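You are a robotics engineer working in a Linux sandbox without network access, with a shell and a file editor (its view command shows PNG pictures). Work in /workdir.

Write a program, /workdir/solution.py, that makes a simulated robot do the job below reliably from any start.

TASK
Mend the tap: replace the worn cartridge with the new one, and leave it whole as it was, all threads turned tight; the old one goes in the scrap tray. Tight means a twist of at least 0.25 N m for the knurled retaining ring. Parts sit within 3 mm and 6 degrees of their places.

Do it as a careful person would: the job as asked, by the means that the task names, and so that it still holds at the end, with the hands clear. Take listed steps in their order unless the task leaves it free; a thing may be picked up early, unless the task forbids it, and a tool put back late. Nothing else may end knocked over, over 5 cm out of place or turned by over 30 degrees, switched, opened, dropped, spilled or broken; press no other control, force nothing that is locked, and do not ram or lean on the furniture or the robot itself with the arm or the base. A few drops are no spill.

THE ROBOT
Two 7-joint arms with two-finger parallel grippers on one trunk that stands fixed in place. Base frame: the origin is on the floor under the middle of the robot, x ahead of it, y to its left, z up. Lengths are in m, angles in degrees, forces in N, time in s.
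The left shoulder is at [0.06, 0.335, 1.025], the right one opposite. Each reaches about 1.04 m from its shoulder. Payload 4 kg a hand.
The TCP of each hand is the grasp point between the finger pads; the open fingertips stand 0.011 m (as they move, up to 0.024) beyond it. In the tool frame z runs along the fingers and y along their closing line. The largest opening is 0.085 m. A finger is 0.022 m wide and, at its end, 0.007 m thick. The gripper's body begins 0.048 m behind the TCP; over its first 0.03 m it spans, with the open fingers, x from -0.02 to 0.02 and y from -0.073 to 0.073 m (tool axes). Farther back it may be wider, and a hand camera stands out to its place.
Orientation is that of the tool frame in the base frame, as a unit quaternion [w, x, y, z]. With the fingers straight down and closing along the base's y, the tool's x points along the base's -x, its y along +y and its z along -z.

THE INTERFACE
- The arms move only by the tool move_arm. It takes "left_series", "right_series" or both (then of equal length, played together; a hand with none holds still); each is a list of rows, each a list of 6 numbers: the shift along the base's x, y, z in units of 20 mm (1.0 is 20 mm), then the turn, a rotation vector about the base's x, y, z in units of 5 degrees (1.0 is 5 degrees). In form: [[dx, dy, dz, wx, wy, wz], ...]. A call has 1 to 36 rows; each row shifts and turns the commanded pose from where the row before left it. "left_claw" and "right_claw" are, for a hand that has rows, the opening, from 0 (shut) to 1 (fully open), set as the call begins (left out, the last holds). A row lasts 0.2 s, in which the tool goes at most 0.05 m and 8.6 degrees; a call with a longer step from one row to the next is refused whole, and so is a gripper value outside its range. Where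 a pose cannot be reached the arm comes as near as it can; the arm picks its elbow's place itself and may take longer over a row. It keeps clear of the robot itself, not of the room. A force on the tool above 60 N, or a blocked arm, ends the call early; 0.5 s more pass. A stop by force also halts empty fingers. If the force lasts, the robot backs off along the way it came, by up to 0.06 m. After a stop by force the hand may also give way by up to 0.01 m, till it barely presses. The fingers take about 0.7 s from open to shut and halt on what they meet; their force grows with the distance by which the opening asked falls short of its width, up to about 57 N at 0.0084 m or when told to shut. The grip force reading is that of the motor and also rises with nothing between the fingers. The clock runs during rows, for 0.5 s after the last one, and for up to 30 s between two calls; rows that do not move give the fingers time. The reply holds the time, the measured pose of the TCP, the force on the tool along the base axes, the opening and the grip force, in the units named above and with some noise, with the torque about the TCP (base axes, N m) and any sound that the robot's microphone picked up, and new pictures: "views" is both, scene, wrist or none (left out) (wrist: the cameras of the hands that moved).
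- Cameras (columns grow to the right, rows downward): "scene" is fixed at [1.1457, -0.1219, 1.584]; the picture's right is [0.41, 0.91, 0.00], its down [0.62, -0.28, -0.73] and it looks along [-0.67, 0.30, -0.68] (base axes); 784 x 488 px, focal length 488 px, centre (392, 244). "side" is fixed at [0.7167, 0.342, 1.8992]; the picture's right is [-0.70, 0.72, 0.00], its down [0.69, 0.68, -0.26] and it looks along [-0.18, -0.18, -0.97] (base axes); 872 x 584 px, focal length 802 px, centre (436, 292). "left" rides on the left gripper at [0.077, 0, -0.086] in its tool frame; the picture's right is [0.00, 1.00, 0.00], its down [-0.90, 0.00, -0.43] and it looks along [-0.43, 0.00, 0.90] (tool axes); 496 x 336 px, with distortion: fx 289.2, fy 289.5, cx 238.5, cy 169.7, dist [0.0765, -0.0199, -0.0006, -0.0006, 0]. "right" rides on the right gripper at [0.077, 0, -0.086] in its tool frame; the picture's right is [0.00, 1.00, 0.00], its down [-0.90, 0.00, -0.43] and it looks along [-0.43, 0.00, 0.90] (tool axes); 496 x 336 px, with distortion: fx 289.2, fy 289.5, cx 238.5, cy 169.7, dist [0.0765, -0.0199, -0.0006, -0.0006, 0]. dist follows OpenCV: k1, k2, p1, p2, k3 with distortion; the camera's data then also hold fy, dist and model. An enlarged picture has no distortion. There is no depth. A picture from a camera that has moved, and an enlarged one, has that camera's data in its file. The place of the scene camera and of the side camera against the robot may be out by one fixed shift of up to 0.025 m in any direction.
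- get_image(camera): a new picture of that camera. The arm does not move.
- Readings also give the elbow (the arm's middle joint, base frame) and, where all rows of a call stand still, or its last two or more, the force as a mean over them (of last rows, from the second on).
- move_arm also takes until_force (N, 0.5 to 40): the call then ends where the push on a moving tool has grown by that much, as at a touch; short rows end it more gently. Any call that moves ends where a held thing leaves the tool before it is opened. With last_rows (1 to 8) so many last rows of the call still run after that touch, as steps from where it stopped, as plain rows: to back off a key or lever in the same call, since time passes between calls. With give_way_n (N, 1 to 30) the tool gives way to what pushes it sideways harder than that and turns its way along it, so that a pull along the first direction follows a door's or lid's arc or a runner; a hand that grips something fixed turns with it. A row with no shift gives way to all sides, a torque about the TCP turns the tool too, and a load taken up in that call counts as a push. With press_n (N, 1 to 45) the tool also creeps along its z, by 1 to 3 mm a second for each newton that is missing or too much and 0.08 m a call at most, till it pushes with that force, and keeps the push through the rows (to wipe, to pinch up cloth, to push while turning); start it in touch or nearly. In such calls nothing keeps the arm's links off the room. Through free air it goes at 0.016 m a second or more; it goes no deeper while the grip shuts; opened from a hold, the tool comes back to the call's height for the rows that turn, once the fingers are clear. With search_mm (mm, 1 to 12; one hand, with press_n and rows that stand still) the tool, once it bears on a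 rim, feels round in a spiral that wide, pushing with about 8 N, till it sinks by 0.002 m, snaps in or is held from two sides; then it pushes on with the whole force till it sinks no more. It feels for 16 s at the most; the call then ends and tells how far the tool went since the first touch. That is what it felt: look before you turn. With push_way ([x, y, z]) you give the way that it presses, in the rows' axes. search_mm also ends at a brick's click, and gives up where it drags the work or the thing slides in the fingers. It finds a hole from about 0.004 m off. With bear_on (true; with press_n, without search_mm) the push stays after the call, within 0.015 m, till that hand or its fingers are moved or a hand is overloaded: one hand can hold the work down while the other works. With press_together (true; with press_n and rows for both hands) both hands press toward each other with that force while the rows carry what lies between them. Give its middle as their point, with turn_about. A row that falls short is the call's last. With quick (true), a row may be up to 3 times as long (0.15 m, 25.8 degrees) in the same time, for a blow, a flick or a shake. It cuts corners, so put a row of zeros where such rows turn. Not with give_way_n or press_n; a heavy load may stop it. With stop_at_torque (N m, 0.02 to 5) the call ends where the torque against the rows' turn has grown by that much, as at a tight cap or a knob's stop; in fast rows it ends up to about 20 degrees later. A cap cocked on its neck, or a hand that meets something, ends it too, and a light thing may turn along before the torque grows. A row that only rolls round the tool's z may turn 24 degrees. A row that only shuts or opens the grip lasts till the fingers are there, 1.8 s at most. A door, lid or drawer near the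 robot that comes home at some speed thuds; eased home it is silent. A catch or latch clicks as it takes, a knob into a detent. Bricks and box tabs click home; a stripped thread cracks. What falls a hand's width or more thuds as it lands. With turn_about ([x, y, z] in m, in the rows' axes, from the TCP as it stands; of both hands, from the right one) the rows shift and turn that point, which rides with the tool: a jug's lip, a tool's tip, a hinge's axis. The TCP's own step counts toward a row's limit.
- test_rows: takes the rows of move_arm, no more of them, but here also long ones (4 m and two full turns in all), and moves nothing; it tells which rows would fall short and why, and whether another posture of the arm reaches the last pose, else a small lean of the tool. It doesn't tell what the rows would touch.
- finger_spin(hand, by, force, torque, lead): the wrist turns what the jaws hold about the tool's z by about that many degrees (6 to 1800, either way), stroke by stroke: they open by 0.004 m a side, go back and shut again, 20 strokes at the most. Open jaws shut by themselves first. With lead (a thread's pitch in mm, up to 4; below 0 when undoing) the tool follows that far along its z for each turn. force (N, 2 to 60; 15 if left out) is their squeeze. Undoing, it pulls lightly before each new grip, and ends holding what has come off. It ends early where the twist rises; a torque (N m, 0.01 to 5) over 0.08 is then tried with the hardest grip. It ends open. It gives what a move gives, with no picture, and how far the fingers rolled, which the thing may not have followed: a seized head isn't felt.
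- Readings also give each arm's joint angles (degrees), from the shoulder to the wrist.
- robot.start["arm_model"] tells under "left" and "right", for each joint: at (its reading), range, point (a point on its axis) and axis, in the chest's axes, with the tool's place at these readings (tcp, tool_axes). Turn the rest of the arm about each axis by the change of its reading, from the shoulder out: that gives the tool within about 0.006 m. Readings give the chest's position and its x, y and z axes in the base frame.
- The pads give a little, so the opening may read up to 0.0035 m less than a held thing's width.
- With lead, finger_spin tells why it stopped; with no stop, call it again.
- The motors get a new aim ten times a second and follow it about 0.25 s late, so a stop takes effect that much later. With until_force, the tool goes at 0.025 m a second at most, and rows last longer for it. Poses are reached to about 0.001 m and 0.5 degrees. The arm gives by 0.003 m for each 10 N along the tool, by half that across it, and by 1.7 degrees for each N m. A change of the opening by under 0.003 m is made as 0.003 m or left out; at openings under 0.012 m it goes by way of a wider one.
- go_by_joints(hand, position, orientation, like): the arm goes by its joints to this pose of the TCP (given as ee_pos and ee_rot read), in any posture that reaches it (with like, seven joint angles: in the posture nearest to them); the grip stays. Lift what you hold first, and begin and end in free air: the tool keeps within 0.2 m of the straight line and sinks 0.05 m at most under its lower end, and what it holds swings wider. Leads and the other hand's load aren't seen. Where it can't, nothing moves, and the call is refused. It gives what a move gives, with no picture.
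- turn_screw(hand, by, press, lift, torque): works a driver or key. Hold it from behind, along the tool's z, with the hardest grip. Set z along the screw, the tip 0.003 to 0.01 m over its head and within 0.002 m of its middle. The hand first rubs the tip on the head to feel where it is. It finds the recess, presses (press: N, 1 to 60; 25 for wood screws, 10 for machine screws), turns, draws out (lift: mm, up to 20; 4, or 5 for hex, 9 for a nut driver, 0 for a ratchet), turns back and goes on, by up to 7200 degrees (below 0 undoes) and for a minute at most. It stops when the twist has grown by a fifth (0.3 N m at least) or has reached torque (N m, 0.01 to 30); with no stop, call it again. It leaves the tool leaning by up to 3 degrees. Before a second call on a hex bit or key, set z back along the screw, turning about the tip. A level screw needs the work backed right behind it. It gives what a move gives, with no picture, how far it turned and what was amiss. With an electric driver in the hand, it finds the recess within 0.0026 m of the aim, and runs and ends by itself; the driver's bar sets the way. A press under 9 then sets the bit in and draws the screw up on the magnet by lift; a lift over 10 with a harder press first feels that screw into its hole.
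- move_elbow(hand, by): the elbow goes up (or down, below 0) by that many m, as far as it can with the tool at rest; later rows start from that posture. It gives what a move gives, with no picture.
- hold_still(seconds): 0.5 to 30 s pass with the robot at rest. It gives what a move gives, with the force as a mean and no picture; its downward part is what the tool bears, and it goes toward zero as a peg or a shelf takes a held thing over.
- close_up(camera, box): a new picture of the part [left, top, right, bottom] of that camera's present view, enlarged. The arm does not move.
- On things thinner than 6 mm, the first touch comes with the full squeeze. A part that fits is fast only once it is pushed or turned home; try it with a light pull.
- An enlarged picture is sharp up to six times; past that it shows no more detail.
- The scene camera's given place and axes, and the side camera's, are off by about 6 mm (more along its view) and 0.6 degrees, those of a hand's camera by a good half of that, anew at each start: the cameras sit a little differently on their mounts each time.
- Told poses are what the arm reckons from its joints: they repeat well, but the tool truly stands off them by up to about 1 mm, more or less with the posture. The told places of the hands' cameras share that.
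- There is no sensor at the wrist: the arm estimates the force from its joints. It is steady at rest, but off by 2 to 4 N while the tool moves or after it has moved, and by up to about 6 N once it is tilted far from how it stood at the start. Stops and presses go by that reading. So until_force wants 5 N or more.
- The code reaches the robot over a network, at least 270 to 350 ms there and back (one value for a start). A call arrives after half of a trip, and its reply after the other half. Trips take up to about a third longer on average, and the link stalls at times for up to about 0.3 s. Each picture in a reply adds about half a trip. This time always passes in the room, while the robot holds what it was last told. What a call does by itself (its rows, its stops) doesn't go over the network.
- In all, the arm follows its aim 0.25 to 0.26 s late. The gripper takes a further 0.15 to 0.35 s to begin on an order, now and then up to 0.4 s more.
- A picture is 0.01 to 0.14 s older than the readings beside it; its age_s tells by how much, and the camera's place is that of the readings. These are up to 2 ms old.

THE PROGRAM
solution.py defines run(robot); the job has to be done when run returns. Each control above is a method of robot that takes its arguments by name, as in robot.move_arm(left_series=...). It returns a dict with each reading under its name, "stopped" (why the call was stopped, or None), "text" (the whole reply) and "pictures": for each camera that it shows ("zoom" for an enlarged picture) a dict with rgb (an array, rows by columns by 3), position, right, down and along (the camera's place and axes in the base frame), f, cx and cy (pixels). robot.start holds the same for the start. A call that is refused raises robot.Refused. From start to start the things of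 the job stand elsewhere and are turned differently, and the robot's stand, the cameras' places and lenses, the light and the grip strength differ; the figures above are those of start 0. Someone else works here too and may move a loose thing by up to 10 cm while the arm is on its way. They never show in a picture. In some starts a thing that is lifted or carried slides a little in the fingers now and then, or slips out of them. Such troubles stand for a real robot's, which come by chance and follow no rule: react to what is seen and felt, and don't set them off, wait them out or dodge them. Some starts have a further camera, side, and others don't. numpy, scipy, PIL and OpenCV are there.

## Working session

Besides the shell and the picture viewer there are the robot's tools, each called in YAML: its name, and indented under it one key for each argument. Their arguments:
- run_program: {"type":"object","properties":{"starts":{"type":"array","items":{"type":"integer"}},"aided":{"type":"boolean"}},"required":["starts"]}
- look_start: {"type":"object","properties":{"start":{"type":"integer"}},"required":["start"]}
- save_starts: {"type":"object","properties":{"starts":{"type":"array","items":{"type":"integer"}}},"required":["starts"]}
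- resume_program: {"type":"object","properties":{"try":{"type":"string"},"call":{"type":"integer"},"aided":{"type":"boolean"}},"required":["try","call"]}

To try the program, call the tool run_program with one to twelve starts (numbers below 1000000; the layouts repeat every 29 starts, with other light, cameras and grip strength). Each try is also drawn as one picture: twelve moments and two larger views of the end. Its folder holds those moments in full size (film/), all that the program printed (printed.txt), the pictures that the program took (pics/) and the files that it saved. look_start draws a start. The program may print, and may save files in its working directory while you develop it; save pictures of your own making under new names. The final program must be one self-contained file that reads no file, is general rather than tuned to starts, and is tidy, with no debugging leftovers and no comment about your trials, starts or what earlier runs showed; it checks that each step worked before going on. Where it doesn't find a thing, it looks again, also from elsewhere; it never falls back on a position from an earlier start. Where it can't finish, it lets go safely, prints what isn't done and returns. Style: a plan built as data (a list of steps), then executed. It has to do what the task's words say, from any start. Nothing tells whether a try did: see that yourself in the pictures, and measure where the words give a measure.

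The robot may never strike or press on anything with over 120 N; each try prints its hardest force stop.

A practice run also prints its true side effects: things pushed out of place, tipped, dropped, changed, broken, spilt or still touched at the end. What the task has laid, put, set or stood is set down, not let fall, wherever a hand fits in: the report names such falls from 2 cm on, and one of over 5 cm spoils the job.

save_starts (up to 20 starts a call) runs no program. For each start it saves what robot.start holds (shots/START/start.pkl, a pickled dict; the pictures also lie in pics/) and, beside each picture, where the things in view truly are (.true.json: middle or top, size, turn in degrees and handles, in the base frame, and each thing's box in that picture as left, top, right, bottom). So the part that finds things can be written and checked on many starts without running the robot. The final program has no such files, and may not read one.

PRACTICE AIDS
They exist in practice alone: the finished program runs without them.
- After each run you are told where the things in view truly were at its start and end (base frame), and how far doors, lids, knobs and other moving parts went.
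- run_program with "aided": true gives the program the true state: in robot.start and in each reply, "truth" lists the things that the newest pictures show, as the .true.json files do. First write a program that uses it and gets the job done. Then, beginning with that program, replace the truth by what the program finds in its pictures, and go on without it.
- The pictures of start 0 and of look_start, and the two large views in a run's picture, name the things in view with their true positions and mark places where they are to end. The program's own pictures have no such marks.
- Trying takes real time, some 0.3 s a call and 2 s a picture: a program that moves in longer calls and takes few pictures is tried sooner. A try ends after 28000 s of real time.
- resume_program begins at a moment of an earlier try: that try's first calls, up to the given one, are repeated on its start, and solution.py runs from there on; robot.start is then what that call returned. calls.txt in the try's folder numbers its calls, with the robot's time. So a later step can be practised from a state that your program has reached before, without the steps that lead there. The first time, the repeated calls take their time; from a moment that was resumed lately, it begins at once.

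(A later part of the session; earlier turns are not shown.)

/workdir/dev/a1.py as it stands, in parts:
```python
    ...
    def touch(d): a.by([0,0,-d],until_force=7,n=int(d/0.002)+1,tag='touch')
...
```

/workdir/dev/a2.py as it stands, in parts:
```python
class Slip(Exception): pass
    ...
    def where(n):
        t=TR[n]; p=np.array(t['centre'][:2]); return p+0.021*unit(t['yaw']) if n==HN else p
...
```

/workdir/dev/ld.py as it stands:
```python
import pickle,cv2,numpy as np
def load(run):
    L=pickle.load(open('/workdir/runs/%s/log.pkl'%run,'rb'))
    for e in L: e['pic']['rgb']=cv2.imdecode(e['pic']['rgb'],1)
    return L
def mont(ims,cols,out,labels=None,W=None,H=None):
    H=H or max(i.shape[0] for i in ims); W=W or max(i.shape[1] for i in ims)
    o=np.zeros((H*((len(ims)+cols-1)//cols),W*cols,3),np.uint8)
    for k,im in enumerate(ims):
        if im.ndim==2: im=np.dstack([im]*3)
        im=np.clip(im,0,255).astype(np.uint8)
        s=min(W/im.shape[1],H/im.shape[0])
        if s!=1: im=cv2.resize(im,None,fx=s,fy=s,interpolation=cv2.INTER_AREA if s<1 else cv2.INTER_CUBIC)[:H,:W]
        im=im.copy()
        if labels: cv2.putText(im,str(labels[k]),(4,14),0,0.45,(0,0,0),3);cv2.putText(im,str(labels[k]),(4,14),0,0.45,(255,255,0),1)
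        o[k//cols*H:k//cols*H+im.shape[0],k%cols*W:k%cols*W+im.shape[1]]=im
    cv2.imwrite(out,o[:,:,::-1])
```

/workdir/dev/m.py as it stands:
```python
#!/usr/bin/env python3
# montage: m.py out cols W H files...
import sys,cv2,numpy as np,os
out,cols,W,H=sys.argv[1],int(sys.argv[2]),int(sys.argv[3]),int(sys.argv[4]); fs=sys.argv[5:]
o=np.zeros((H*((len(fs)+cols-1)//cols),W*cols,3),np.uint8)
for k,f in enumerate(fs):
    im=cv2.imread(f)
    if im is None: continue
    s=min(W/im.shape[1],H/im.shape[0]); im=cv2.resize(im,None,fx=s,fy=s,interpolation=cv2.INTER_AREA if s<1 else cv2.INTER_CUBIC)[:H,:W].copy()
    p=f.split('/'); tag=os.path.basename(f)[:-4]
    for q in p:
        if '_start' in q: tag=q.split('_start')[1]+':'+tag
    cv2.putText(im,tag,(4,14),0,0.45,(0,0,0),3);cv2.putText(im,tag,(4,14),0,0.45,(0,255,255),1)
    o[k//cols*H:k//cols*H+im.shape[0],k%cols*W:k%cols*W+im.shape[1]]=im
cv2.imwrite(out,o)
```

View /tmp/v/a.png

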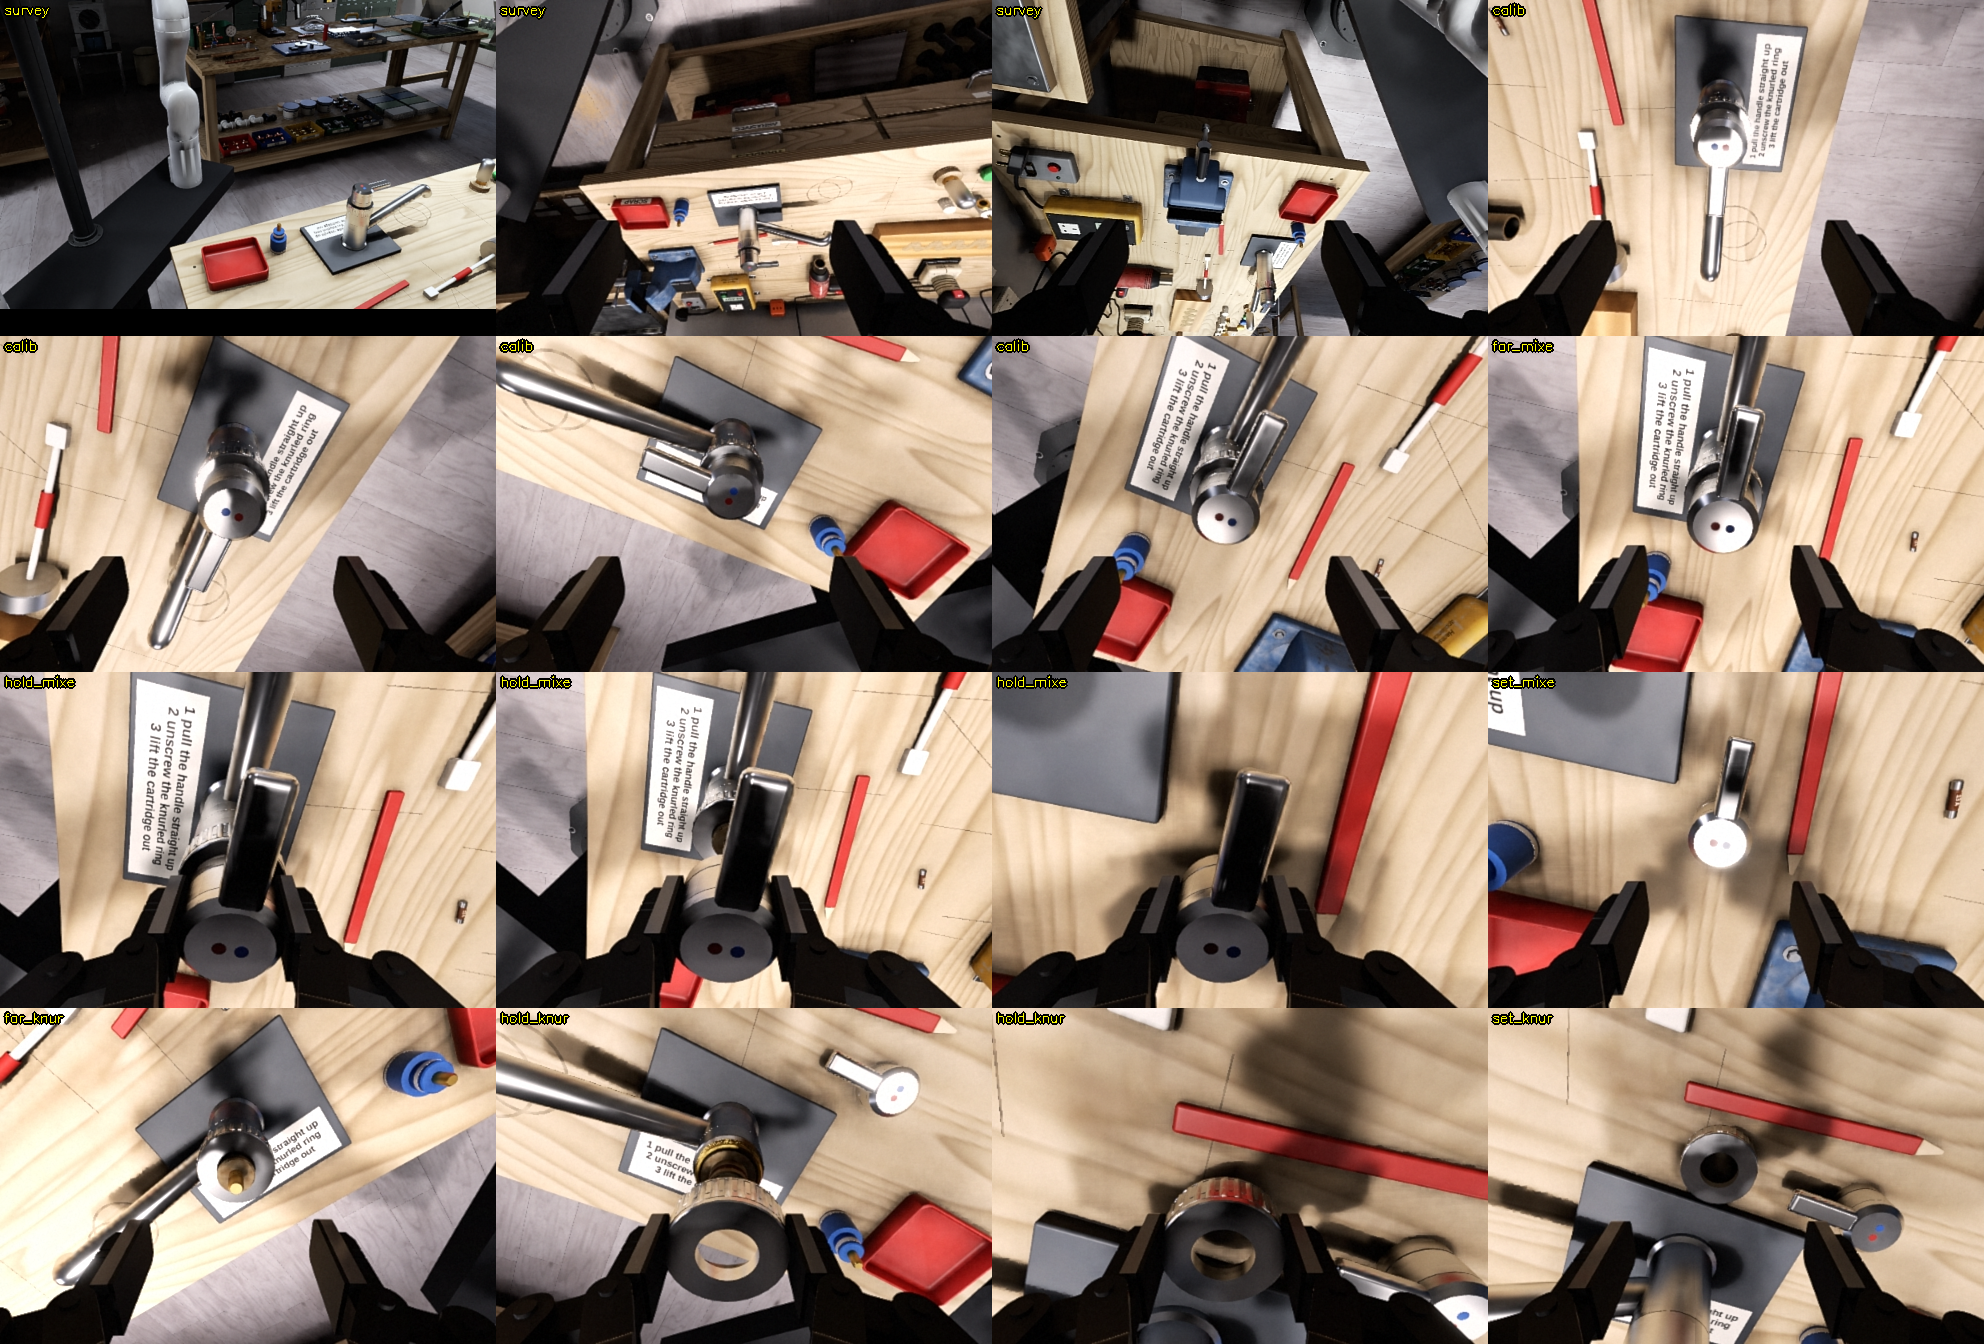

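View /tmp/v/b.png

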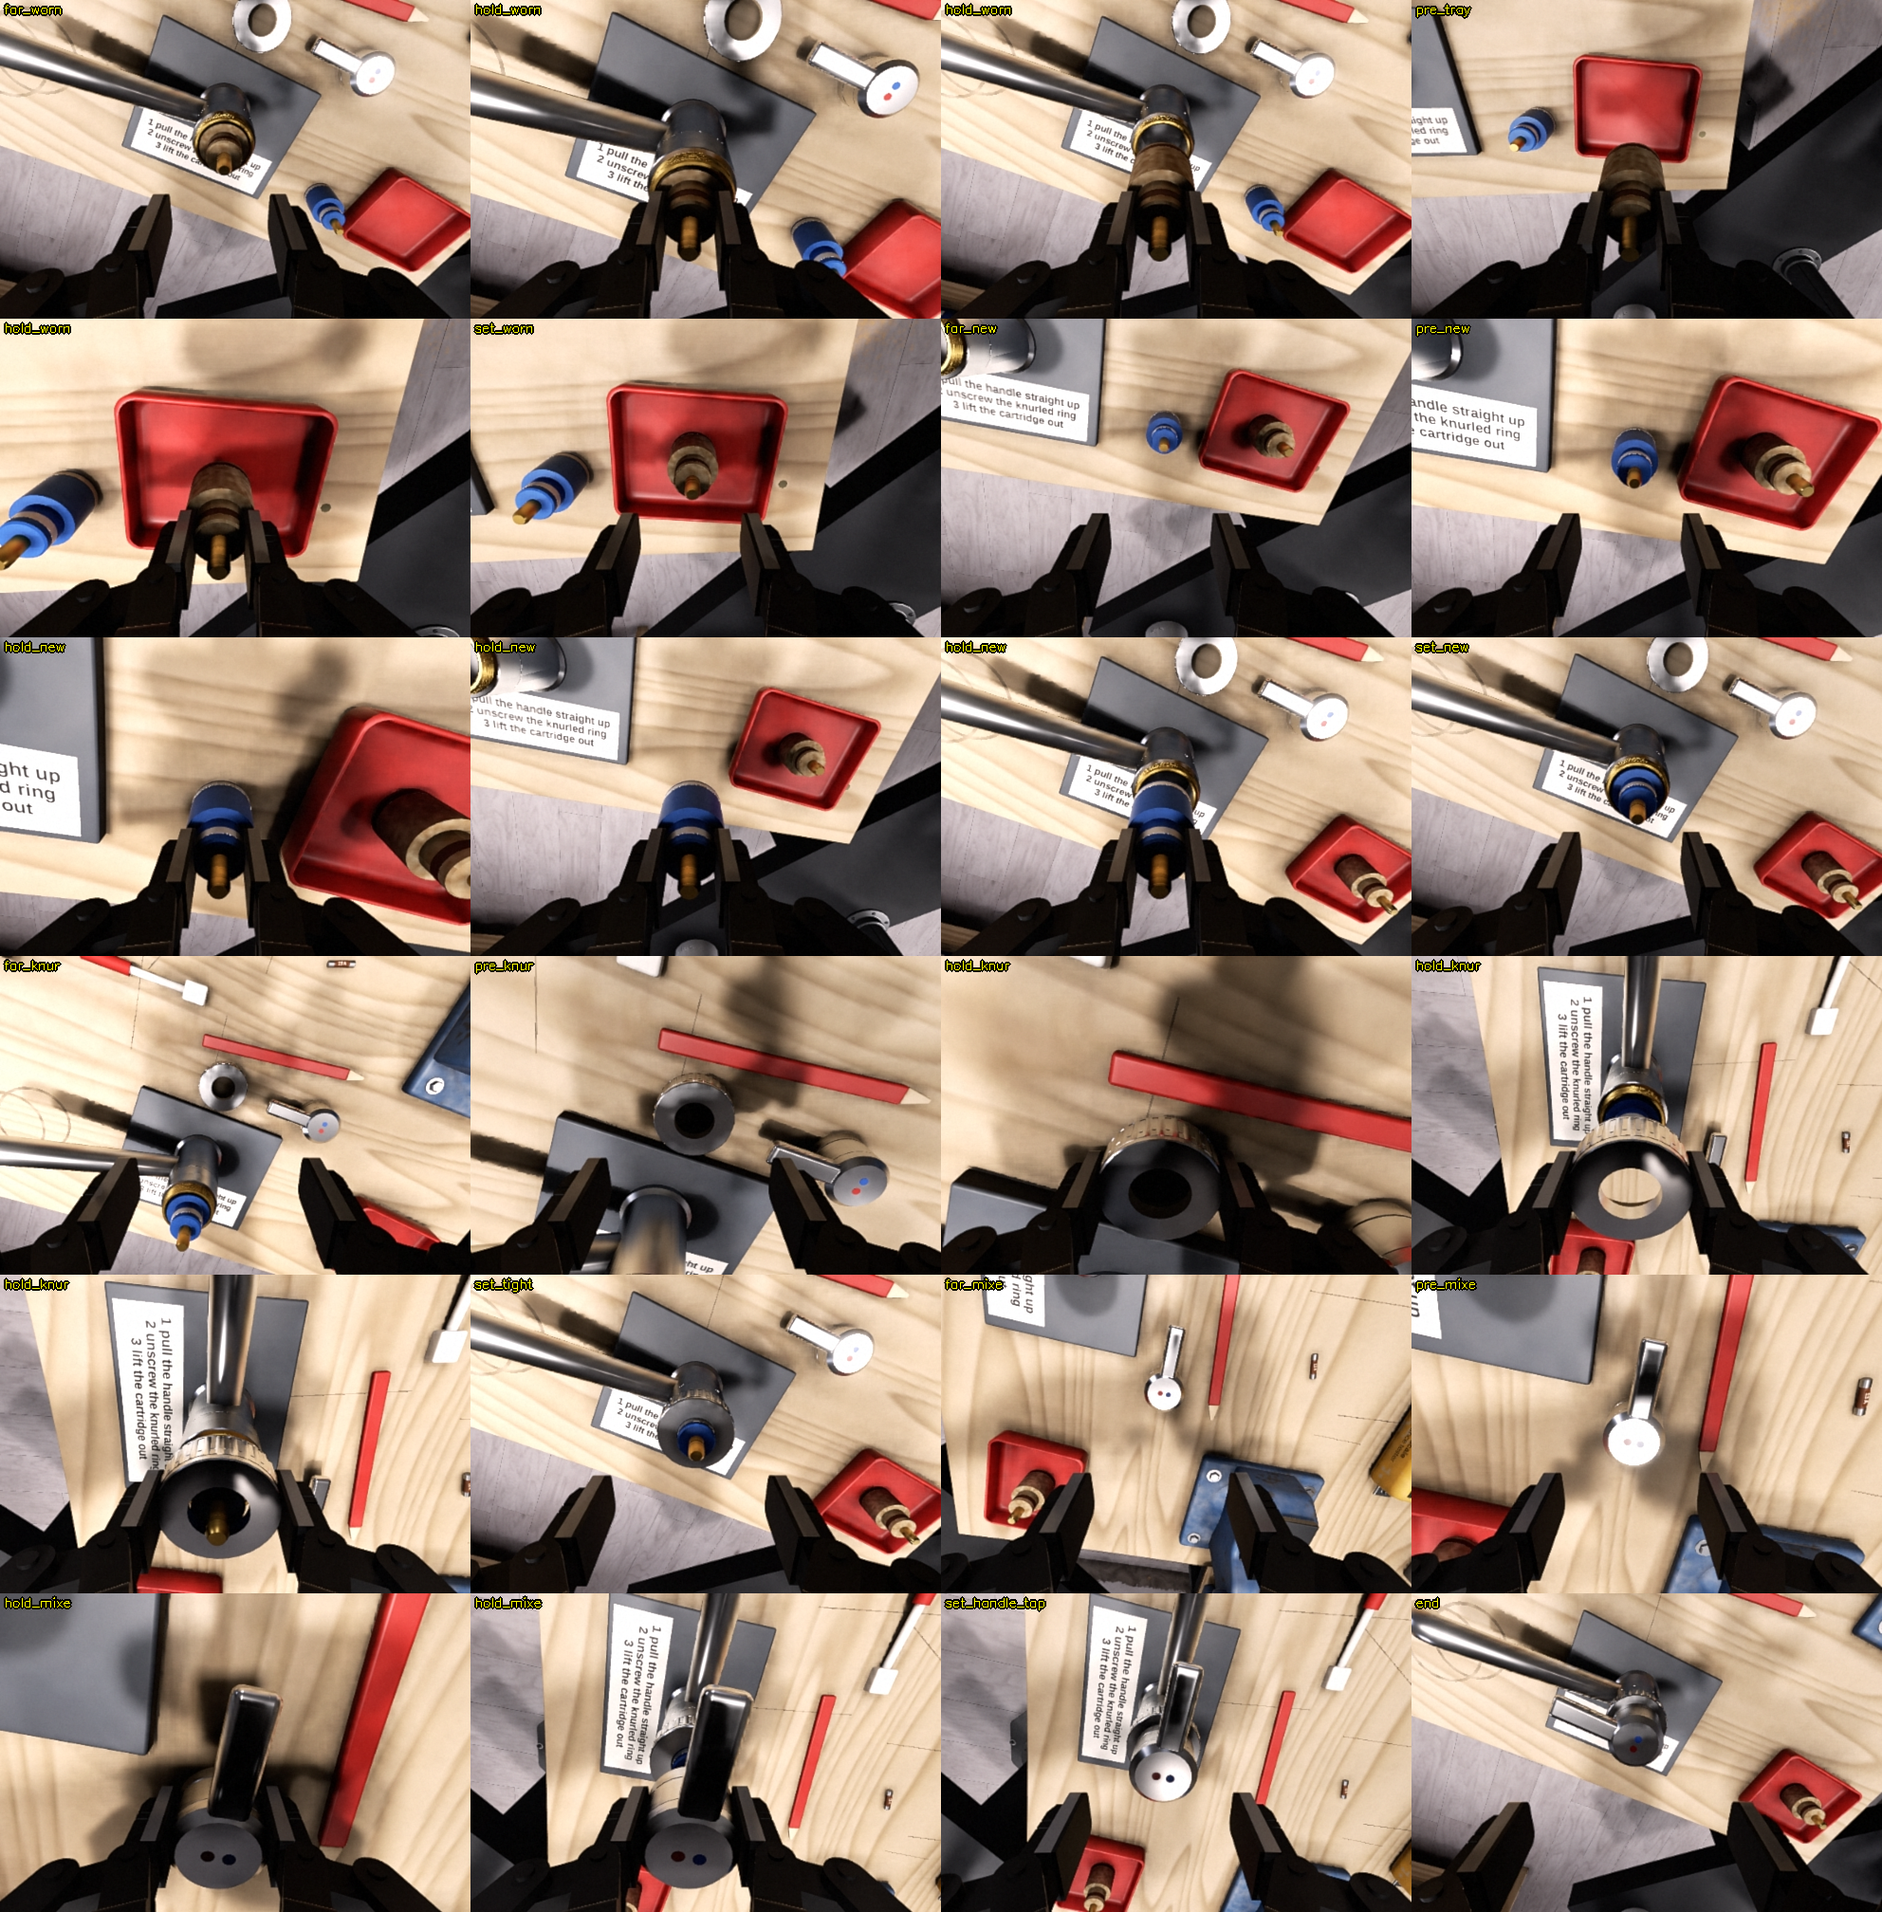

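```bash
cd /workdir; ls runs/002_start0/*.png runs/004_start8/*.png runs/008_start8/*.png runs/009_start8/*.png | tr '\n' ' '; python - <<'E'
import pickle,glob,json,numpy as np
for f in sorted(glob.glob('runs/00[2489]*/my_*.pkl'))[:60]:
    p=pickle.load(open(f,'rb'))
    if p['f']>400 and 'scene' not in f: print(f,p['rgb'].shape,round(p['f']),p['cx'],p['cy'],[k for k in p if k not in('rgb','position','right','down','along','f','cx','cy','reply')])
# layouts in tap frame
for s in range(20):
    T={}
    for f in glob.glob('shots/%d/pics/*.true.json'%s):
        j=json.load(open(f)); j=j if isinstance(j,list) else j.get('things',j)
        for t in j: T[t['name']]=t
    r=T['knurled retaining ring']; c=np.array(r['centre'][:2]); U=np.radians(r['yaw']+180); M=np.array([[np.cos(U),np.sin(U)],[-np.sin(U),np.cos(U)]])
    sh=min(([0.06,0.335],[0.06,-0.335]),key=lambda q:np.linalg.norm(c-q))
    f=lambda n:(np.round(M@(np.array(T[n]['centre'][:2])-c),2).tolist(),round(np.linalg.norm(np.array(T[n]['centre'][:2])-sh),2)) if n in T else None
    print(s,'U',r['yaw']+180,'sh',np.round(M@(sh-c),2),round(np.linalg.norm(c-sh),2),'new',f('new cartridge'),'tray',f('scrap tray'),r['size'],T['mixer tap']['size'])
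E
tail -22 runs/016_start9/printed.txt | cut -c1-220
```

```text
runs/002_start0/film.png runs/002_start0/my_new.png runs/002_start0/my_new2.png runs/002_start0/my_scene_new.png runs/002_start0/my_scene_tap.png runs/002_start0/my_side_new.png runs/002_start0/my_side_tap.png runs/002_start0/my_tilt.png runs/002_start0/my_top.png runs/002_start0/my_znew.png runs/002_start0/my_znew2.png runs/002_start0/my_ztilt.png runs/002_start0/my_ztop.png runs/004_start8/film.png runs/004_start8/my_hdown.png runs/004_start8/my_hgrip.png runs/004_start8/my_hup.png runs/004_start8/my_nohandle.png runs/004_start8/my_scene_hup.png runs/004_start8/my_scene_nohandle.png runs/004_start8/my_znohandle.png runs/008_start8/film.png runs/008_start8/my_empty.png runs/008_start8/my_empty2.png runs/008_start8/my_noring.png runs/008_start8/my_olddown.png runs/008_start8/my_oldgrip.png runs/008_start8/my_oldup.png runs/008_start8/my_rdown.png runs/008_start8/my_ringheld.png runs/008_start8/my_scene_empty.png runs/008_start8/my_scene_oldup.png runs/008_start8/my_zempty.png runs/008_start8/my_zempty2.png runs/008_start8/my_znoring.png runs/008_start8/my_zrdown.png runs/009_start8/film.png runs/009_start8/my_newheld.png runs/009_start8/my_newin.png runs/002_start0/my_side_new.pkl (584, 872, 3) 7557 1076.5 -226.1 ['age_s']
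runs/002_start0/my_side_tap.pkl (584, 872, 3) 3023 166.6 -158.2 ['age_s']
runs/002_start0/my_znew.pkl (331, 496, 3) 774 243.8 180.3 ['age_s']
runs/002_start0/my_znew2.pkl (331, 496, 3) 724 249.0 237.2 ['age_s']
runs/002_start0/my_ztilt.pkl (331, 496, 3) 703 246.5 300.8 ['age_s']
runs/002_start0/my_ztop.pkl (331, 496, 3) 437 247.7 213.0 ['age_s']
runs/004_start8/my_znohandle.pkl (331, 496, 3) 774 233.2 180.3 ['age_s']
runs/008_start8/my_zempty.pkl (331, 496, 3) 774 250.4 174.9 ['age_s']
runs/008_start8/my_zempty2.pkl (331, 496, 3) 851 250.6 487.0 ['age_s']
runs/008_start8/my_znoring.pkl (331, 496, 3) 781 251.8 179.0 ['age_s']
runs/008_start8/my_zrdown.pkl (331, 496, 3) 769 247.8 181.4 ['age_s']
runs/009_start8/my_newheld.pkl (331, 496, 3) 523 246.9 57.0 ['age_s']
runs/009_start8/my_newin.pkl (331, 496, 3) 739 247.8 164.4 ['age_s']
0 U 135.0 sh [0.37 0.37] 0.52 new ([-0.17, 0.09], np.float64(0.61)) tray None [0.051, 0.051, 0.02] [0.272, 0.14, 0.124]
1 U 90.0 sh [0.12 0.49] 0.5 new ([-0.18, -0.09], np.float64(0.65)) tray ([-0.22, 0.06], np.float64(0.55)) [0.051, 0.051, 0.02] [0.272, 0.14, 0.124]
2 U 45.0 sh [-0.51  0.17] 0.54 new ([-0.21, 0.07], np.float64(0.32)) tray ([-0.26, -0.04], np.float64(0.33)) [0.051, 0.051, 0.02] [0.272, 0.14, 0.124]
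3 U 45.0 sh [-0.19  0.59] 0.62 new ([-0.14, 0.09], np.float64(0.5)) tray ([-0.24, -0.03], np.float64(0.62)) [0.051, 0.051, 0.02] [0.272, 0.14, 0.124]
4 U 45.0 sh [-0.19  0.59] 0.62 new ([-0.29, 0.08], np.float64(0.52)) tray ([-0.22, -0.02], np.float64(0.61)) [0.051, 0.051, 0.02] [0.272, 0.14, 0.124]
5 U 90.0 sh [0.22 0.49] 0.53 new ([-0.15, 0.04], np.float64(0.57)) tray ([-0.26, -0.04], np.float64(0.71)) [0.051, 0.051, 0.02] [0.272, 0.14, 0.124]
6 U 90.0 sh [0.06 0.53] 0.54 new ([-0.14, 0.04], np.float64(0.54)) tray ([-0.26, -0.0], np.float64(0.62)) [0.051, 0.051, 0.02] [0.272, 0.14, 0.124]
  inhand down new [-0.6 -0.6 30.3] yaw 79.2 tilt 0 w 0.0237
touch 358.6 [ 0.6453 -0.2296  0.9929] F [0.2, -1.5, 3.2] w 0.0237 g 52.6 []
  new [0.645, -0.229, 0.963] 0
  inhand grip knurled retaining ring [ 0.3 -0.8 13.4] yaw 134.4 tilt 0 w 0.0493
  inhand down ring [ 0.6 -0.3 13.6] yaw 133.8 tilt 0 w 0.0493
touch 388.9 [ 0.6451 -0.2302  0.9794] F [-1.3, 1.5, 2.2] w 0.0493 g 51.7 []
  inhand on ring [ 0.1 -0.1 13.4] yaw 133.8 tilt 0 w 0.0493
start 393.9 [ 0.6451 -0.2305  0.9787] F [-1.6, -0.5, 6.3] w 0.0493 g 52.8 []
spin 478.8 [ 0.6452 -0.2301  0.9746] F [0.0, 0.8, 1.5] w 0.0755 g 0.0 ['fingers rolled: 932.0', 'strokes: 7', 'stopped: the twist at the wrist rose to the torque asked for']
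tighten [(1.5, 493)] spring 1.28
  ring [0.645, -0.23, 0.962] tap -90.0
  inhand grip mixer handle [20.7  3.9 12.4] yaw -10.8 tilt 0 w 0.0392
  inhand down handle [21.1  4.  12.1] yaw -10.9 tilt 0 w 0.0392
touch 515.3 [ 0.6446 -0.23    1.0048] F [-2.0, -0.8, 0.1] w 0.0392 g 51.1 []
touch 525.9 [ 0.6448 -0.2301  1.0331] F [-1.2, 1.0, 3.8] w 0.0 g 43.0 []
press8 527.5 [ 0.6449 -0.2301  1.033 ] F [-1.3, 0.9, 7.9] w 0.0 g 42.3 []
press20 529.2 [ 0.645  -0.23    1.0328] F [-3.5, 0.3, 19.8] w 0.0 g 42.7 []
press30 530.8 [ 0.6448 -0.23    1.0327] F [-5.3, -0.1, 28.7] w 0.0 g 43.1 []
press40 532.5 [ 0.6443 -0.2301  1.0318] F [-5.6, 0.0, 39.6] w 0.0 g 42.9 ['heard: snap']
by 533.9 [ 0.645  -0.2303  1.0551] F [1.2, 1.6, 0.8] w 0.0 g 39.4 ['heard: pop']
go 535.3 [ 0.6443 -0.2302  1.0993] F [-0.9, -1.4, 0.8] w 0.0848 g 0.1 ['heard: snap']
END [('mixer handle', [0.645, -0.209, 0.991], -89.0), ('knurled retaining ring', [0.645, -0.23, 0.962], 12.0)] U 90.0Traceback (most recent call last):
  File "<stdin>", line 14, in <module>
KeyError: 'mixer tap'
```

```bash
cd /workdir; dev/m.py /tmp/v/a.png 3 660 440 runs/002_start0/my_side_new.png runs/002_start0/my_znew2.png runs/002_start0/my_ztilt.png runs/004_start8/my_znohandle.png runs/008_start8/my_zempty2.png runs/008_start8/my_zrdown.png runs/009_start8/my_newheld.png runs/009_start8/my_newin.png runs/008_start8/my_zempty.png; python - <<'E'
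import pickle,glob,json,numpy as np
for s in range(20):
    T={}
    for f in glob.glob('shots/%d/pics/*.true.json'%s):
        j=json.load(open(f)); j=j if isinstance(j,list) else j.get('things',j)
        for t in j: T[t['name']]=t
    r=T['knurled retaining ring']; c=np.array(r['centre'][:2]); U=np.radians(r['yaw']+180); M=np.array([[np.cos(U),np.sin(U)],[-np.sin(U),np.cos(U)]])
    sh=min(([0.06,0.335],[0.06,-0.335]),key=lambda q:np.linalg.norm(c-q))
    def f(n):
        if n not in T: return None
        p=np.array(T[n].get('centre',T[n].get('top'))[:2]); return np.round(M@(p-c),2).tolist(),round(float(np.linalg.norm(p-sh)),2)
    print(s,'U',r['yaw']+180,'sh',np.round(M@(sh-c),2),round(np.linalg.norm(c-sh),2),'new',f('new cartridge'),'tray',f('mixer tap scrap') or f('scrap tray'))
E
```

```text
0 U 135.0 sh [0.37 0.37] 0.52 new ([-0.17, 0.09], 0.61) tray ([-0.28, -0.07], 0.79)
1 U 90.0 sh [0.12 0.49] 0.5 new ([-0.18, -0.09], 0.65) tray ([-0.22, 0.06], 0.55)
2 U 45.0 sh [-0.51  0.17] 0.54 new ([-0.21, 0.07], 0.32) tray ([-0.26, -0.04], 0.33)
3 U 45.0 sh [-0.19  0.59] 0.62 new ([-0.14, 0.09], 0.5) tray ([-0.24, -0.03], 0.62)
4 U 45.0 sh [-0.19  0.59] 0.62 new ([-0.29, 0.08], 0.52) tray ([-0.22, -0.02], 0.61)
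5 U 90.0 sh [0.22 0.49] 0.53 new ([-0.15, 0.04], 0.57) tray ([-0.26, -0.04], 0.71)
6 U 90.0 sh [0.06 0.53] 0.54 new ([-0.14, 0.04], 0.54) tray ([-0.26, -0.0], 0.62)
7 U 45.0 sh [-0.24  0.54] 0.59 new ([-0.15, 0.05], 0.49) tray ([-0.26, 0.04], 0.5)
8 U 90.0 sh [0.12 0.49] 0.5 new ([-0.12, 0.07], 0.48) tray ([-0.27, -0.03], 0.64)
9 U 90.0 sh [-0.11  0.58] 0.59 new ([-0.13, 0.01], 0.58) tray ([-0.27, 0.0], 0.6)
10 U 90.0 sh [-0.16  0.49] 0.51 new ([-0.13, 0.09], 0.39) tray ([-0.25, 0.0], 0.49)
11 U 90.0 sh [0.16 0.53] 0.56 new ([-0.13, 0.01], 0.6) tray ([-0.27, 0.01], 0.69)
12 U 135.0 sh [0.37 0.37] 0.52 new ([-0.25, 0.11], 0.67) tray ([-0.27, -0.04], 0.76)
13 U 90.0 sh [-0.11  0.53] 0.55 new ([-0.22, 0.07], 0.48) tray ([-0.28, -0.05], 0.61)
14 U 45.0 sh [-0.56  0.12] 0.58 new ([-0.15, 0.12], 0.41) tray ([-0.23, -0.01], 0.36)
15 U 90.0 sh [0.01 0.58] 0.59 new ([-0.2, 0.08], 0.54) tray ([-0.24, -0.04], 0.67)
16 U 45.0 sh [-0.24  0.54] 0.59 new ([-0.13, -0.05], 0.6) tray ([-0.27, 0.0], 0.54)
17 U 90.0 sh [0.26 0.53] 0.6 new ([-0.28, 0.09], 0.7) tray ([-0.22, -0.03], 0.74)
18 U 90.0 sh [0.12 0.49] 0.5 new ([-0.28, 0.07], 0.57) tray ([-0.17, 0.0], 0.56)
19 U 90.0 sh [-0.21  0.53] 0.57 new ([-0.12, 0.07], 0.47) tray ([-0.28, -0.03], 0.57)
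```

View /tmp/v/a.png

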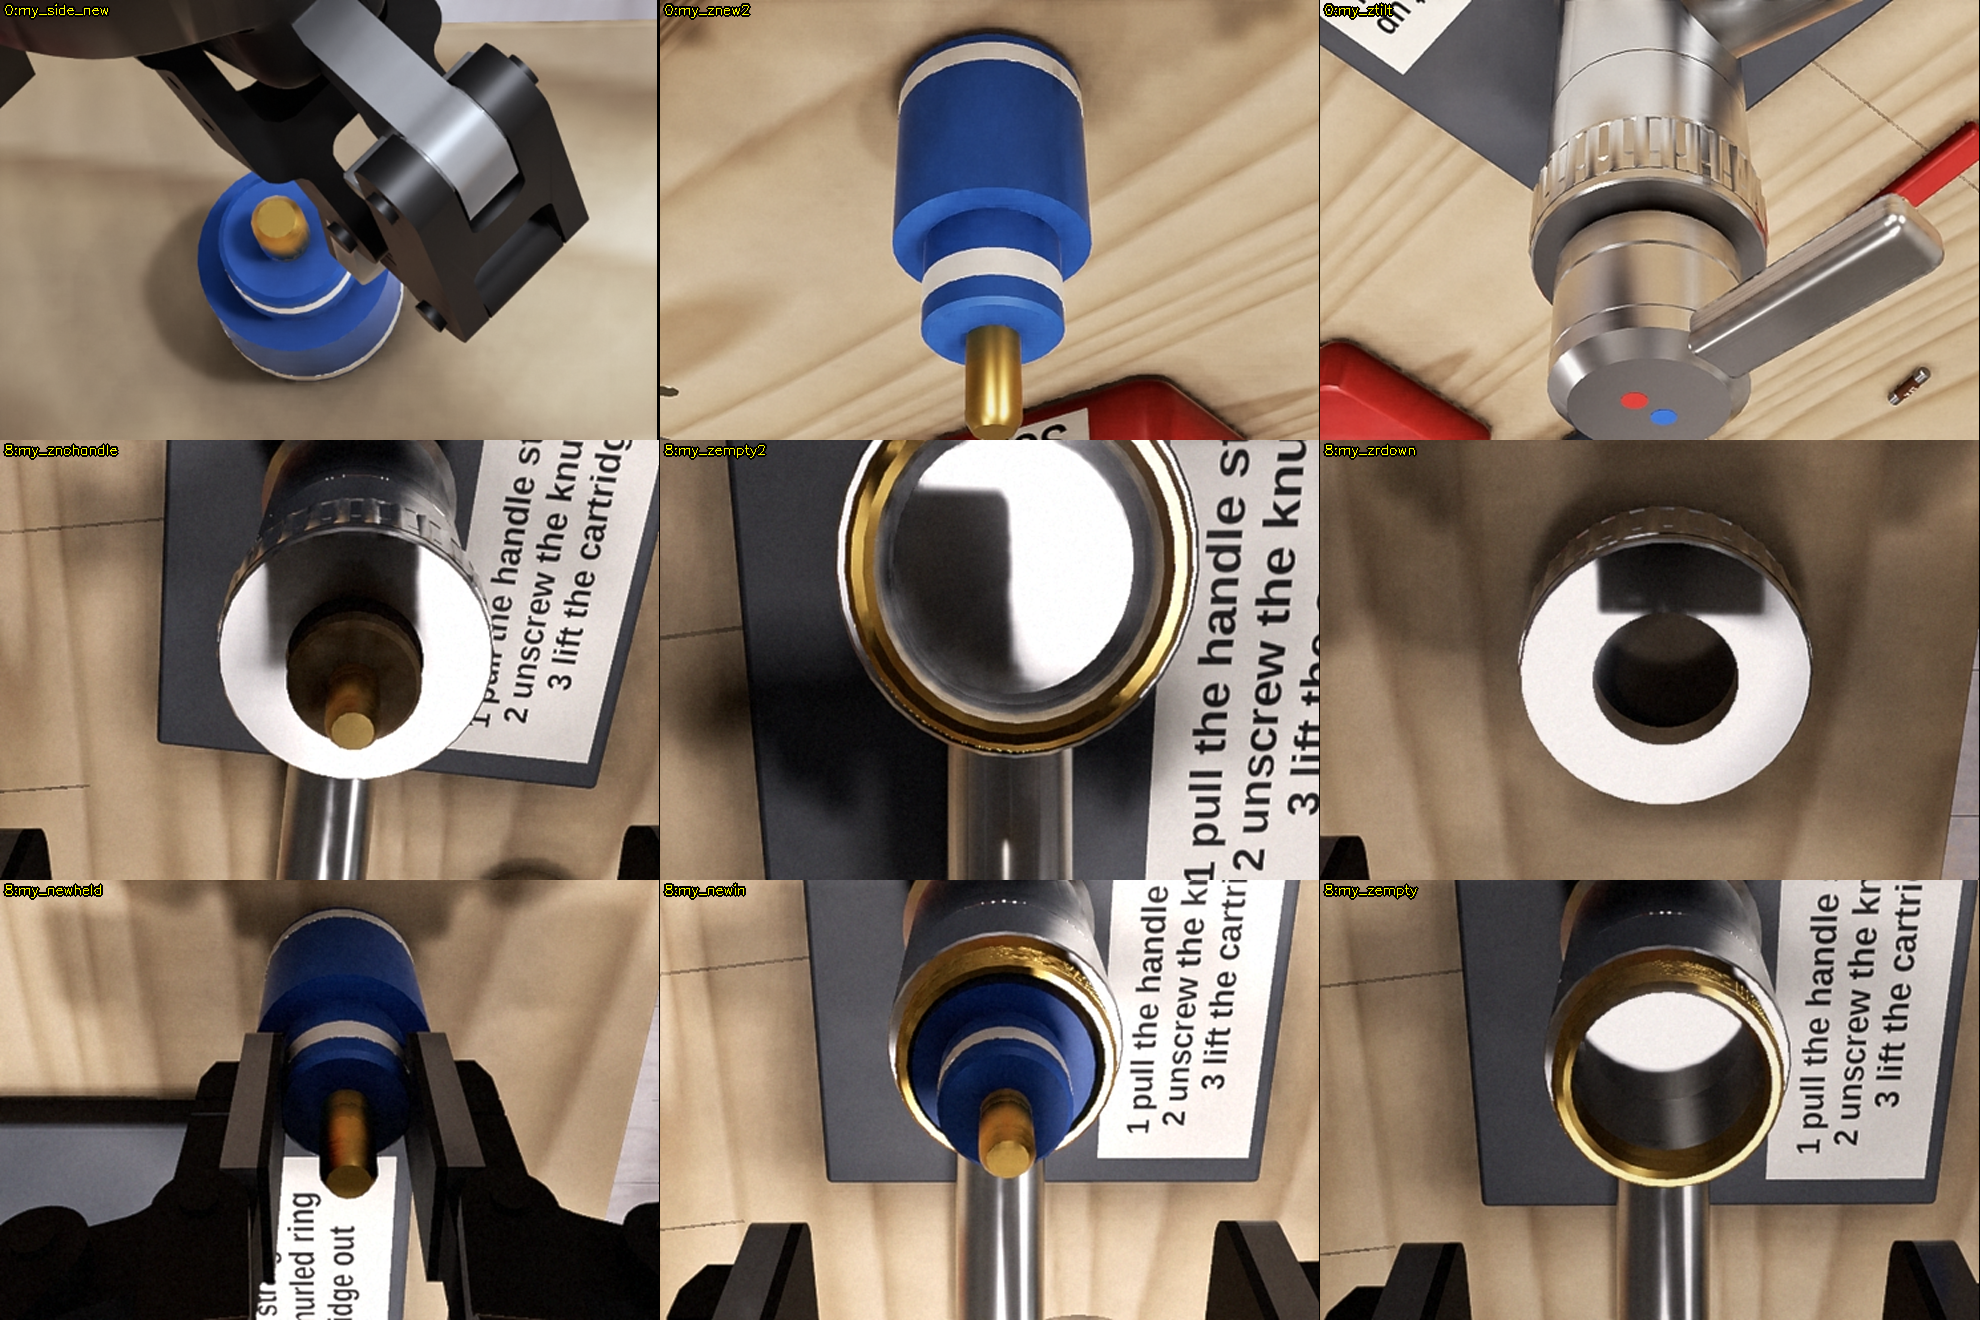

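```bash
cd /workdir; cat > dev/p1.py <<'E'
"""Mend the tap: strip it, scrap the worn cartridge, fit the new one and build it up again.

The arm nearer to the tap does the work, guided by its hand camera. Things are placed by fitting
their known outlines to the edges in its pictures, and every fit or set-down is ended by touch.
Lengths are in m, angles in degrees, and poses are 4 x 4 matrices in the base frame.
"""
import itertools

import cv2
import numpy as np
from scipy.optimize import least_squares
from scipy.spatial.transform import Rotation


class Trouble(Exception):
    """A step did not work; it may be tried again."""


# ---------------------------------------------------------------- geometry

UP = np.array([0.0, 0.0, 1.0])
FINGERS_DOWN = np.diag([-1.0, 1.0, -1.0])
norm, inverse = np.linalg.norm, np.linalg.inv


def wrap(angle):
    return (angle + 180) % 360 - 180


def heading(angle):
    return np.array([np.cos(np.radians(angle)), np.sin(np.radians(angle)), 0.0])


def bearing(vector):
    return np.degrees(np.arctan2(vector[1], vector[0]))


def turn(vector):
    return Rotation.from_rotvec(vector, degrees=True).as_matrix()


def turn_between(start, end):
    return Rotation.from_matrix(end @ start.T).as_rotvec(degrees=True)


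def frame(position=(0, 0, 0), axes=np.eye(3)):
    position, axes = np.asarray(position, float), np.asarray(axes, float)
    pose = np.zeros(np.broadcast_shapes(position.shape[:-1], axes.shape[:-2]) + (4, 4))
    pose[..., :3, :3], pose[..., :3, 3], pose[..., 3, 3] = axes, position, 1
    return pose


def upright(position, yaw=0.0):
    return frame(position, turn(yaw * UP))


def nudged(pose, change):
    """The pose, shifted and turned along its own axes by six numbers."""
    return pose @ frame(change[..., :3], turn(change[..., 3:]))


def raised(pose, height):
    return frame(height * UP) @ pose


def spot(pose):
    return pose[:3, 3].copy()


def yaw_of(pose):
    return bearing(pose[:3, 0])


def tilt_of(pose):
    return np.degrees(np.arccos(np.clip(pose[2, 2], -1, 1)))


def apart(pose, other):
    return norm(spot(pose)[:2] - spot(other)[:2])


def carried(pose, points):
    return np.asarray(points) @ np.swapaxes(pose[..., :3, :3], -1, -2) + pose[..., None, :3, 3]


def grid(*ranges):
    return np.stack(np.meshgrid(*ranges, indexing="ij"), -1).reshape(-1, len(ranges)).astype(float)


def span(half, step):
    return np.arange(-round(half / step), round(half / step) + 1) * step
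E
cat > dev/p2.py <<'E'


# ---------------------------------------------------------------- shapes

class Shape:
    """The edges that a thing shows, in its own frame: z is its axis, the origin is at its foot.

    rims are circles (radius, height), walls are cylinders (radius, from, to), lines are straight
    edges (start, end, sign), brighter to their left with sign 1, darker with -1, either with 0.
    rods (start, end, radius) only hide what lies behind them.
    """

    def __init__(self, rims=(), walls=(), lines=(), rods=()):
        self.rims, self.walls, self.lines = rims, walls, lines
        self.rods = list(rods) + [(low * UP, high * UP, radius) for radius, low, high in walls]

    def outline(self, eye, gap=0.002):
        """Points, tangents and signs of the edges that are in sight from eye."""
        rows, lines = [], list(self.lines)
        for radius, height in self.rims:
            for angle in np.linspace(0, 360, max(12, int(6.3 * radius / gap)), endpoint=False):
                rows.append([*(radius * heading(angle) + height * UP), *heading(angle + 90), 0])
        for radius, low, high in self.walls:
            if norm(eye[:2]) > 2 * radius:
                aside = np.degrees(np.arccos(radius / norm(eye[:2])))
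                for foot in radius * heading(bearing(eye) + aside), radius * heading(bearing(eye) - aside):
                    lines.append((foot + low * UP, foot + high * UP, 0))
        for start, end, sign in lines:
            along = np.subtract(end, start)
            count = max(2, int(norm(along) / gap))
            rows += [[*(start + along * (k + 0.5) / count), *along / norm(along), sign] for k in range(count)]
        rows = np.array(rows)
        rows = rows[~self.hides(rows[:, :3], eye)]
        return rows[:, :3], rows[:, 3:6], rows[:, 6]

    def hides(self, points, eye):
        hidden = np.zeros(len(points), bool)
        for start, end, radius in self.rods:
            length = norm(np.subtract(end, start))
            axis = np.subtract(end, start) / length
            offset, ray = points - start, eye - points
            level, rise = offset @ axis, ray @ axis + 1e-9
            enter, leave = np.sort(np.clip([-level / rise, (length - level) / rise], 0, 1), 0)
            offset, ray = offset - np.outer(level, axis), ray - np.outer(rise, axis)
            nearest = np.clip(-(offset * ray).sum(1) / ((ray * ray).sum(1) + 1e-12), enter, leave)
            hidden |= (leave - enter > 1e-3) & (norm(offset + nearest[:, None] * ray, axis=1) < radius - 3e-4)
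        return hidden


def rectangle(box, height, sign):
    left, right, low, high = box
    corners = np.array([[left, low, height], [right, low, height], [right, high, height], [left, high, height]])
    return [(corners[k - 1], corners[k], sign) for k in range(4)]


# ---------------------------------------------------------------- pictures

class View:
    """A picture with its camera. mount is the live correction of a hand camera's told pose."""

    def __init__(self, picture, mount=np.zeros(6), tool=None, opening=0.0):
        self.picture, self.mount, self.tool = picture, mount, tool
        self.rgb = picture["rgb"].astype(np.float32)
        self.told = frame(picture["position"], np.column_stack([picture[k] for k in ("right", "down", "along")]))
        self.smooth = cv2.GaussianBlur(np.sqrt(self.rgb + 4) * 16, (0, 0), 0.8)
        self.clear = np.ones(self.rgb.shape[:2], np.float32)
        if tool is not None:
            for side, block in itertools.product((-1, 1), finger_blocks(opening)):
                corners = self.project(carried(tool, grid(*block) * [1, side, 1]))
                cv2.fillConvexPoly(self.clear, cv2.convexHull(corners.round().astype(np.int32)), 0)

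    @property
    def pose(self):
        return nudged(self.told, self.mount)

    def project(self, points):
        pose, lens = self.pose, self.picture
        x, y, depth = np.moveaxis((points - pose[:3, 3]) @ pose[:3, :3], -1, 0)
        x, y = x / np.maximum(depth, 0.005), y / np.maximum(depth, 0.005)
        if lens.get("dist") is not None:
            k1, k2, p1, p2, k3 = lens["dist"]
            r2 = np.minimum(x * x + y * y, 2.0)
            gain = 1 + r2 * (k1 + r2 * (k2 + r2 * k3))
            x, y = (x * gain + 2 * p1 * x * y + p2 * (r2 + 2 * x * x),
                    y * gain + 2 * p2 * x * y + p1 * (r2 + 2 * y * y))
        return np.stack([lens["f"] * x + lens["cx"], lens.get("fy", lens["f"]) * y + lens["cy"]], -1) - 0.5

    def scale(self, point):
        """Pixels to the metre at a point."""
        return self.picture["f"] / max((point - spot(self.pose)) @ self.pose[:3, 2], 0.02)

    def normals(self, points, tangents):
        """The pixels of edge points and their unit normals, toward the edges' left as seen from above."""
        pixels = self.project(points)
        along = self.project(points + 1e-4 * tangents) - pixels
        return pixels, along[..., ::-1] * [1, -1] / (norm(along, axis=-1, keepdims=True) + 1e-12)

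    def from_above(self, centre, half, step):
        """The picture laid onto the level square about centre: its points, colours and where it is known."""
        side = span(half, step)
        points = (centre + grid(side, side, [0])).reshape(len(side), len(side), 3)
        pixels = self.project(points)
        return points, sample(self.rgb, pixels), sample(self.clear, pixels) > 0.99


def finger_blocks(opening):
    """The x, y and z ranges, in tool axes, of the boxes that one finger and its knuckle fill."""
    inner = opening / 2
    return [((-0.012, 0.012), (inner, inner + 0.010), (-0.03, 0.025 - 1.8 * opening ** 2)),
            ((-0.016, 0.016), (inner + 0.006, inner + 0.02), (-0.04, -0.004 - 1.8 * opening ** 2)),
            ((-0.020, 0.020), (inner + 0.006, 0.075), (-0.05, -0.03))]


def sample(image, pixels):
    flat = pixels.reshape(-1, pixels.shape[-2], 2).astype(np.float32)
    return cv2.remap(image, flat, None, cv2.INTER_LINEAR).reshape(pixels.shape[:-1] + image.shape[2:])


def seen_outline(view, shape, pose, gap=0.002):
    return shape.outline(spot(inverse(pose) @ view.pose), gap)


def find_edges(view, shape, pose, reach):
    """For each outline point in sight: the point, the edge found within reach of it, its normal and weight."""
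    points, tangents, signs = seen_outline(view, shape, pose)
    pixels, normals = view.normals(carried(pose, points), tangents @ pose[:3, :3].T)
    reach = max(reach * view.scale(spot(pose)), 2.0)
    steps = span(reach + 1, 0.5)
    probes = pixels[:, None] + steps[:, None] * normals[:, None]
    sideways = normals[:, None, ::-1] * [1, -1]
    profile = sum(sample(view.smooth, probes + k * sideways) for k in (-1, 0, 1)) / 3
    slope = np.gradient(profile, 0.5, axis=1)
    strength = np.where(signs[:, None] == 0, norm(slope, axis=2) / 1.73, signs[:, None] * slope.mean(2))
    before, middle, after = strength[:, :-2], strength[:, 1:-1], strength[:, 2:]
    peaks = (middle > before) & (middle >= after) & (middle > 1.5)
    merit = peaks * np.sqrt(np.abs(middle)) * np.exp(-(steps[1:-1] / reach) ** 2)
    rows, best = np.arange(len(points)), merit.argmax(1)
    before, middle, after = before[rows, best], middle[rows, best], after[rows, best]
    shift = steps[1:-1][best] + 0.25 * (after - before) / np.maximum(2 * middle - before - after, 1e-6)
    found = merit[rows, best] > 0
    weight = found * np.abs(middle) / (np.abs(middle) + 4)
    keep = sample(view.clear, probes[:, np.abs(steps) <= 2]).min(1) > 0.99
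    return points[keep], (pixels + (found * shift)[:, None] * normals)[keep], normals[keep], weight[keep]


def misses(view, pose, edges):
    points, pixels, normals, _ = edges
    return ((view.project(carried(pose, points)) - pixels) * normals).sum(1)
E
cat > /tmp/t1.py <<'E'
import sys; sys.path.insert(0,'/workdir/dev')
exec(open('/workdir/dev/p1.py').read()+open('/workdir/dev/p2.py').read())
from ld import *
def mk(e,mount):
    r=e['reply']; h=e['cam']
    if h not in('left','right'): return View(e['pic'])
    q=r[h+'_ee_rot']; tool=frame(r[h+'_ee_pos'],Rotation.from_quat([*q[1:],q[0]]).as_matrix())
    return View(e['pic'],mount,tool,r[h+'_width'])
def draw(v,shape,pose,im=None,col=(0,255,0),s=2):
    if im is None:
        im=cv2.resize(v.rgb,None,fx=s,fy=s,interpolation=cv2.INTER_CUBIC).clip(0,255).astype(np.uint8)
        c=cv2.resize(v.clear,None,fx=s,fy=s,interpolation=cv2.INTER_NEAREST); im[cv2.Canny((c*255).astype(np.uint8),50,100)>0]=(255,0,255)
    if shape is not None:
        p,_,_=seen_outline(v,shape,pose)
        for u in (v.project(carried(pose,p))+0.5)*s-0.5: cv2.circle(im,(int(np.clip(u[0],-99,9999)*16),int(np.clip(u[1],-99,9999)*16)),12,col,-1,cv2.LINE_AA,4)
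    return im
E
cat > /tmp/t2.py <<'E'
exec(open('/tmp/t1.py').read())
L=load('016_start7'); ims=[]
for i in (7,9,10,12,17,29):
    e=L[i]; v=mk(e,np.zeros(6)); t=L[8]['truth']['knurled retaining ring']; pose=upright([*t['centre'][:2],0.85],t['yaw']+180)
    S=Shape(lines=rectangle((-0.074,0.074,0.036,0.081),0.008,1)+rectangle((-0.085,0.085,-0.055,0.085),0.008,-1),rods=[(0*UP,0.158*UP,0.027),((0.02,0,0.075),(0.187,0,0.113),0.014)])
    ims.append(draw(v,S,pose))
mont(ims,2,'/tmp/v/a.png')
E
python /tmp/t2.py
```

```text
Traceback (most recent call last):
  File "/tmp/t2.py", line 4, in <module>
    e=L[i]; v=mk(e,np.zeros(6)); t=L[8]['truth']['knurled retaining ring']; pose=upright([*t['centre'][:2],0.85],t['yaw']+180)
              ~~^^^^^^^^^^^^^^^
  File "<string>", line 7, in mk
KeyError: 'left_ee_rot'
```

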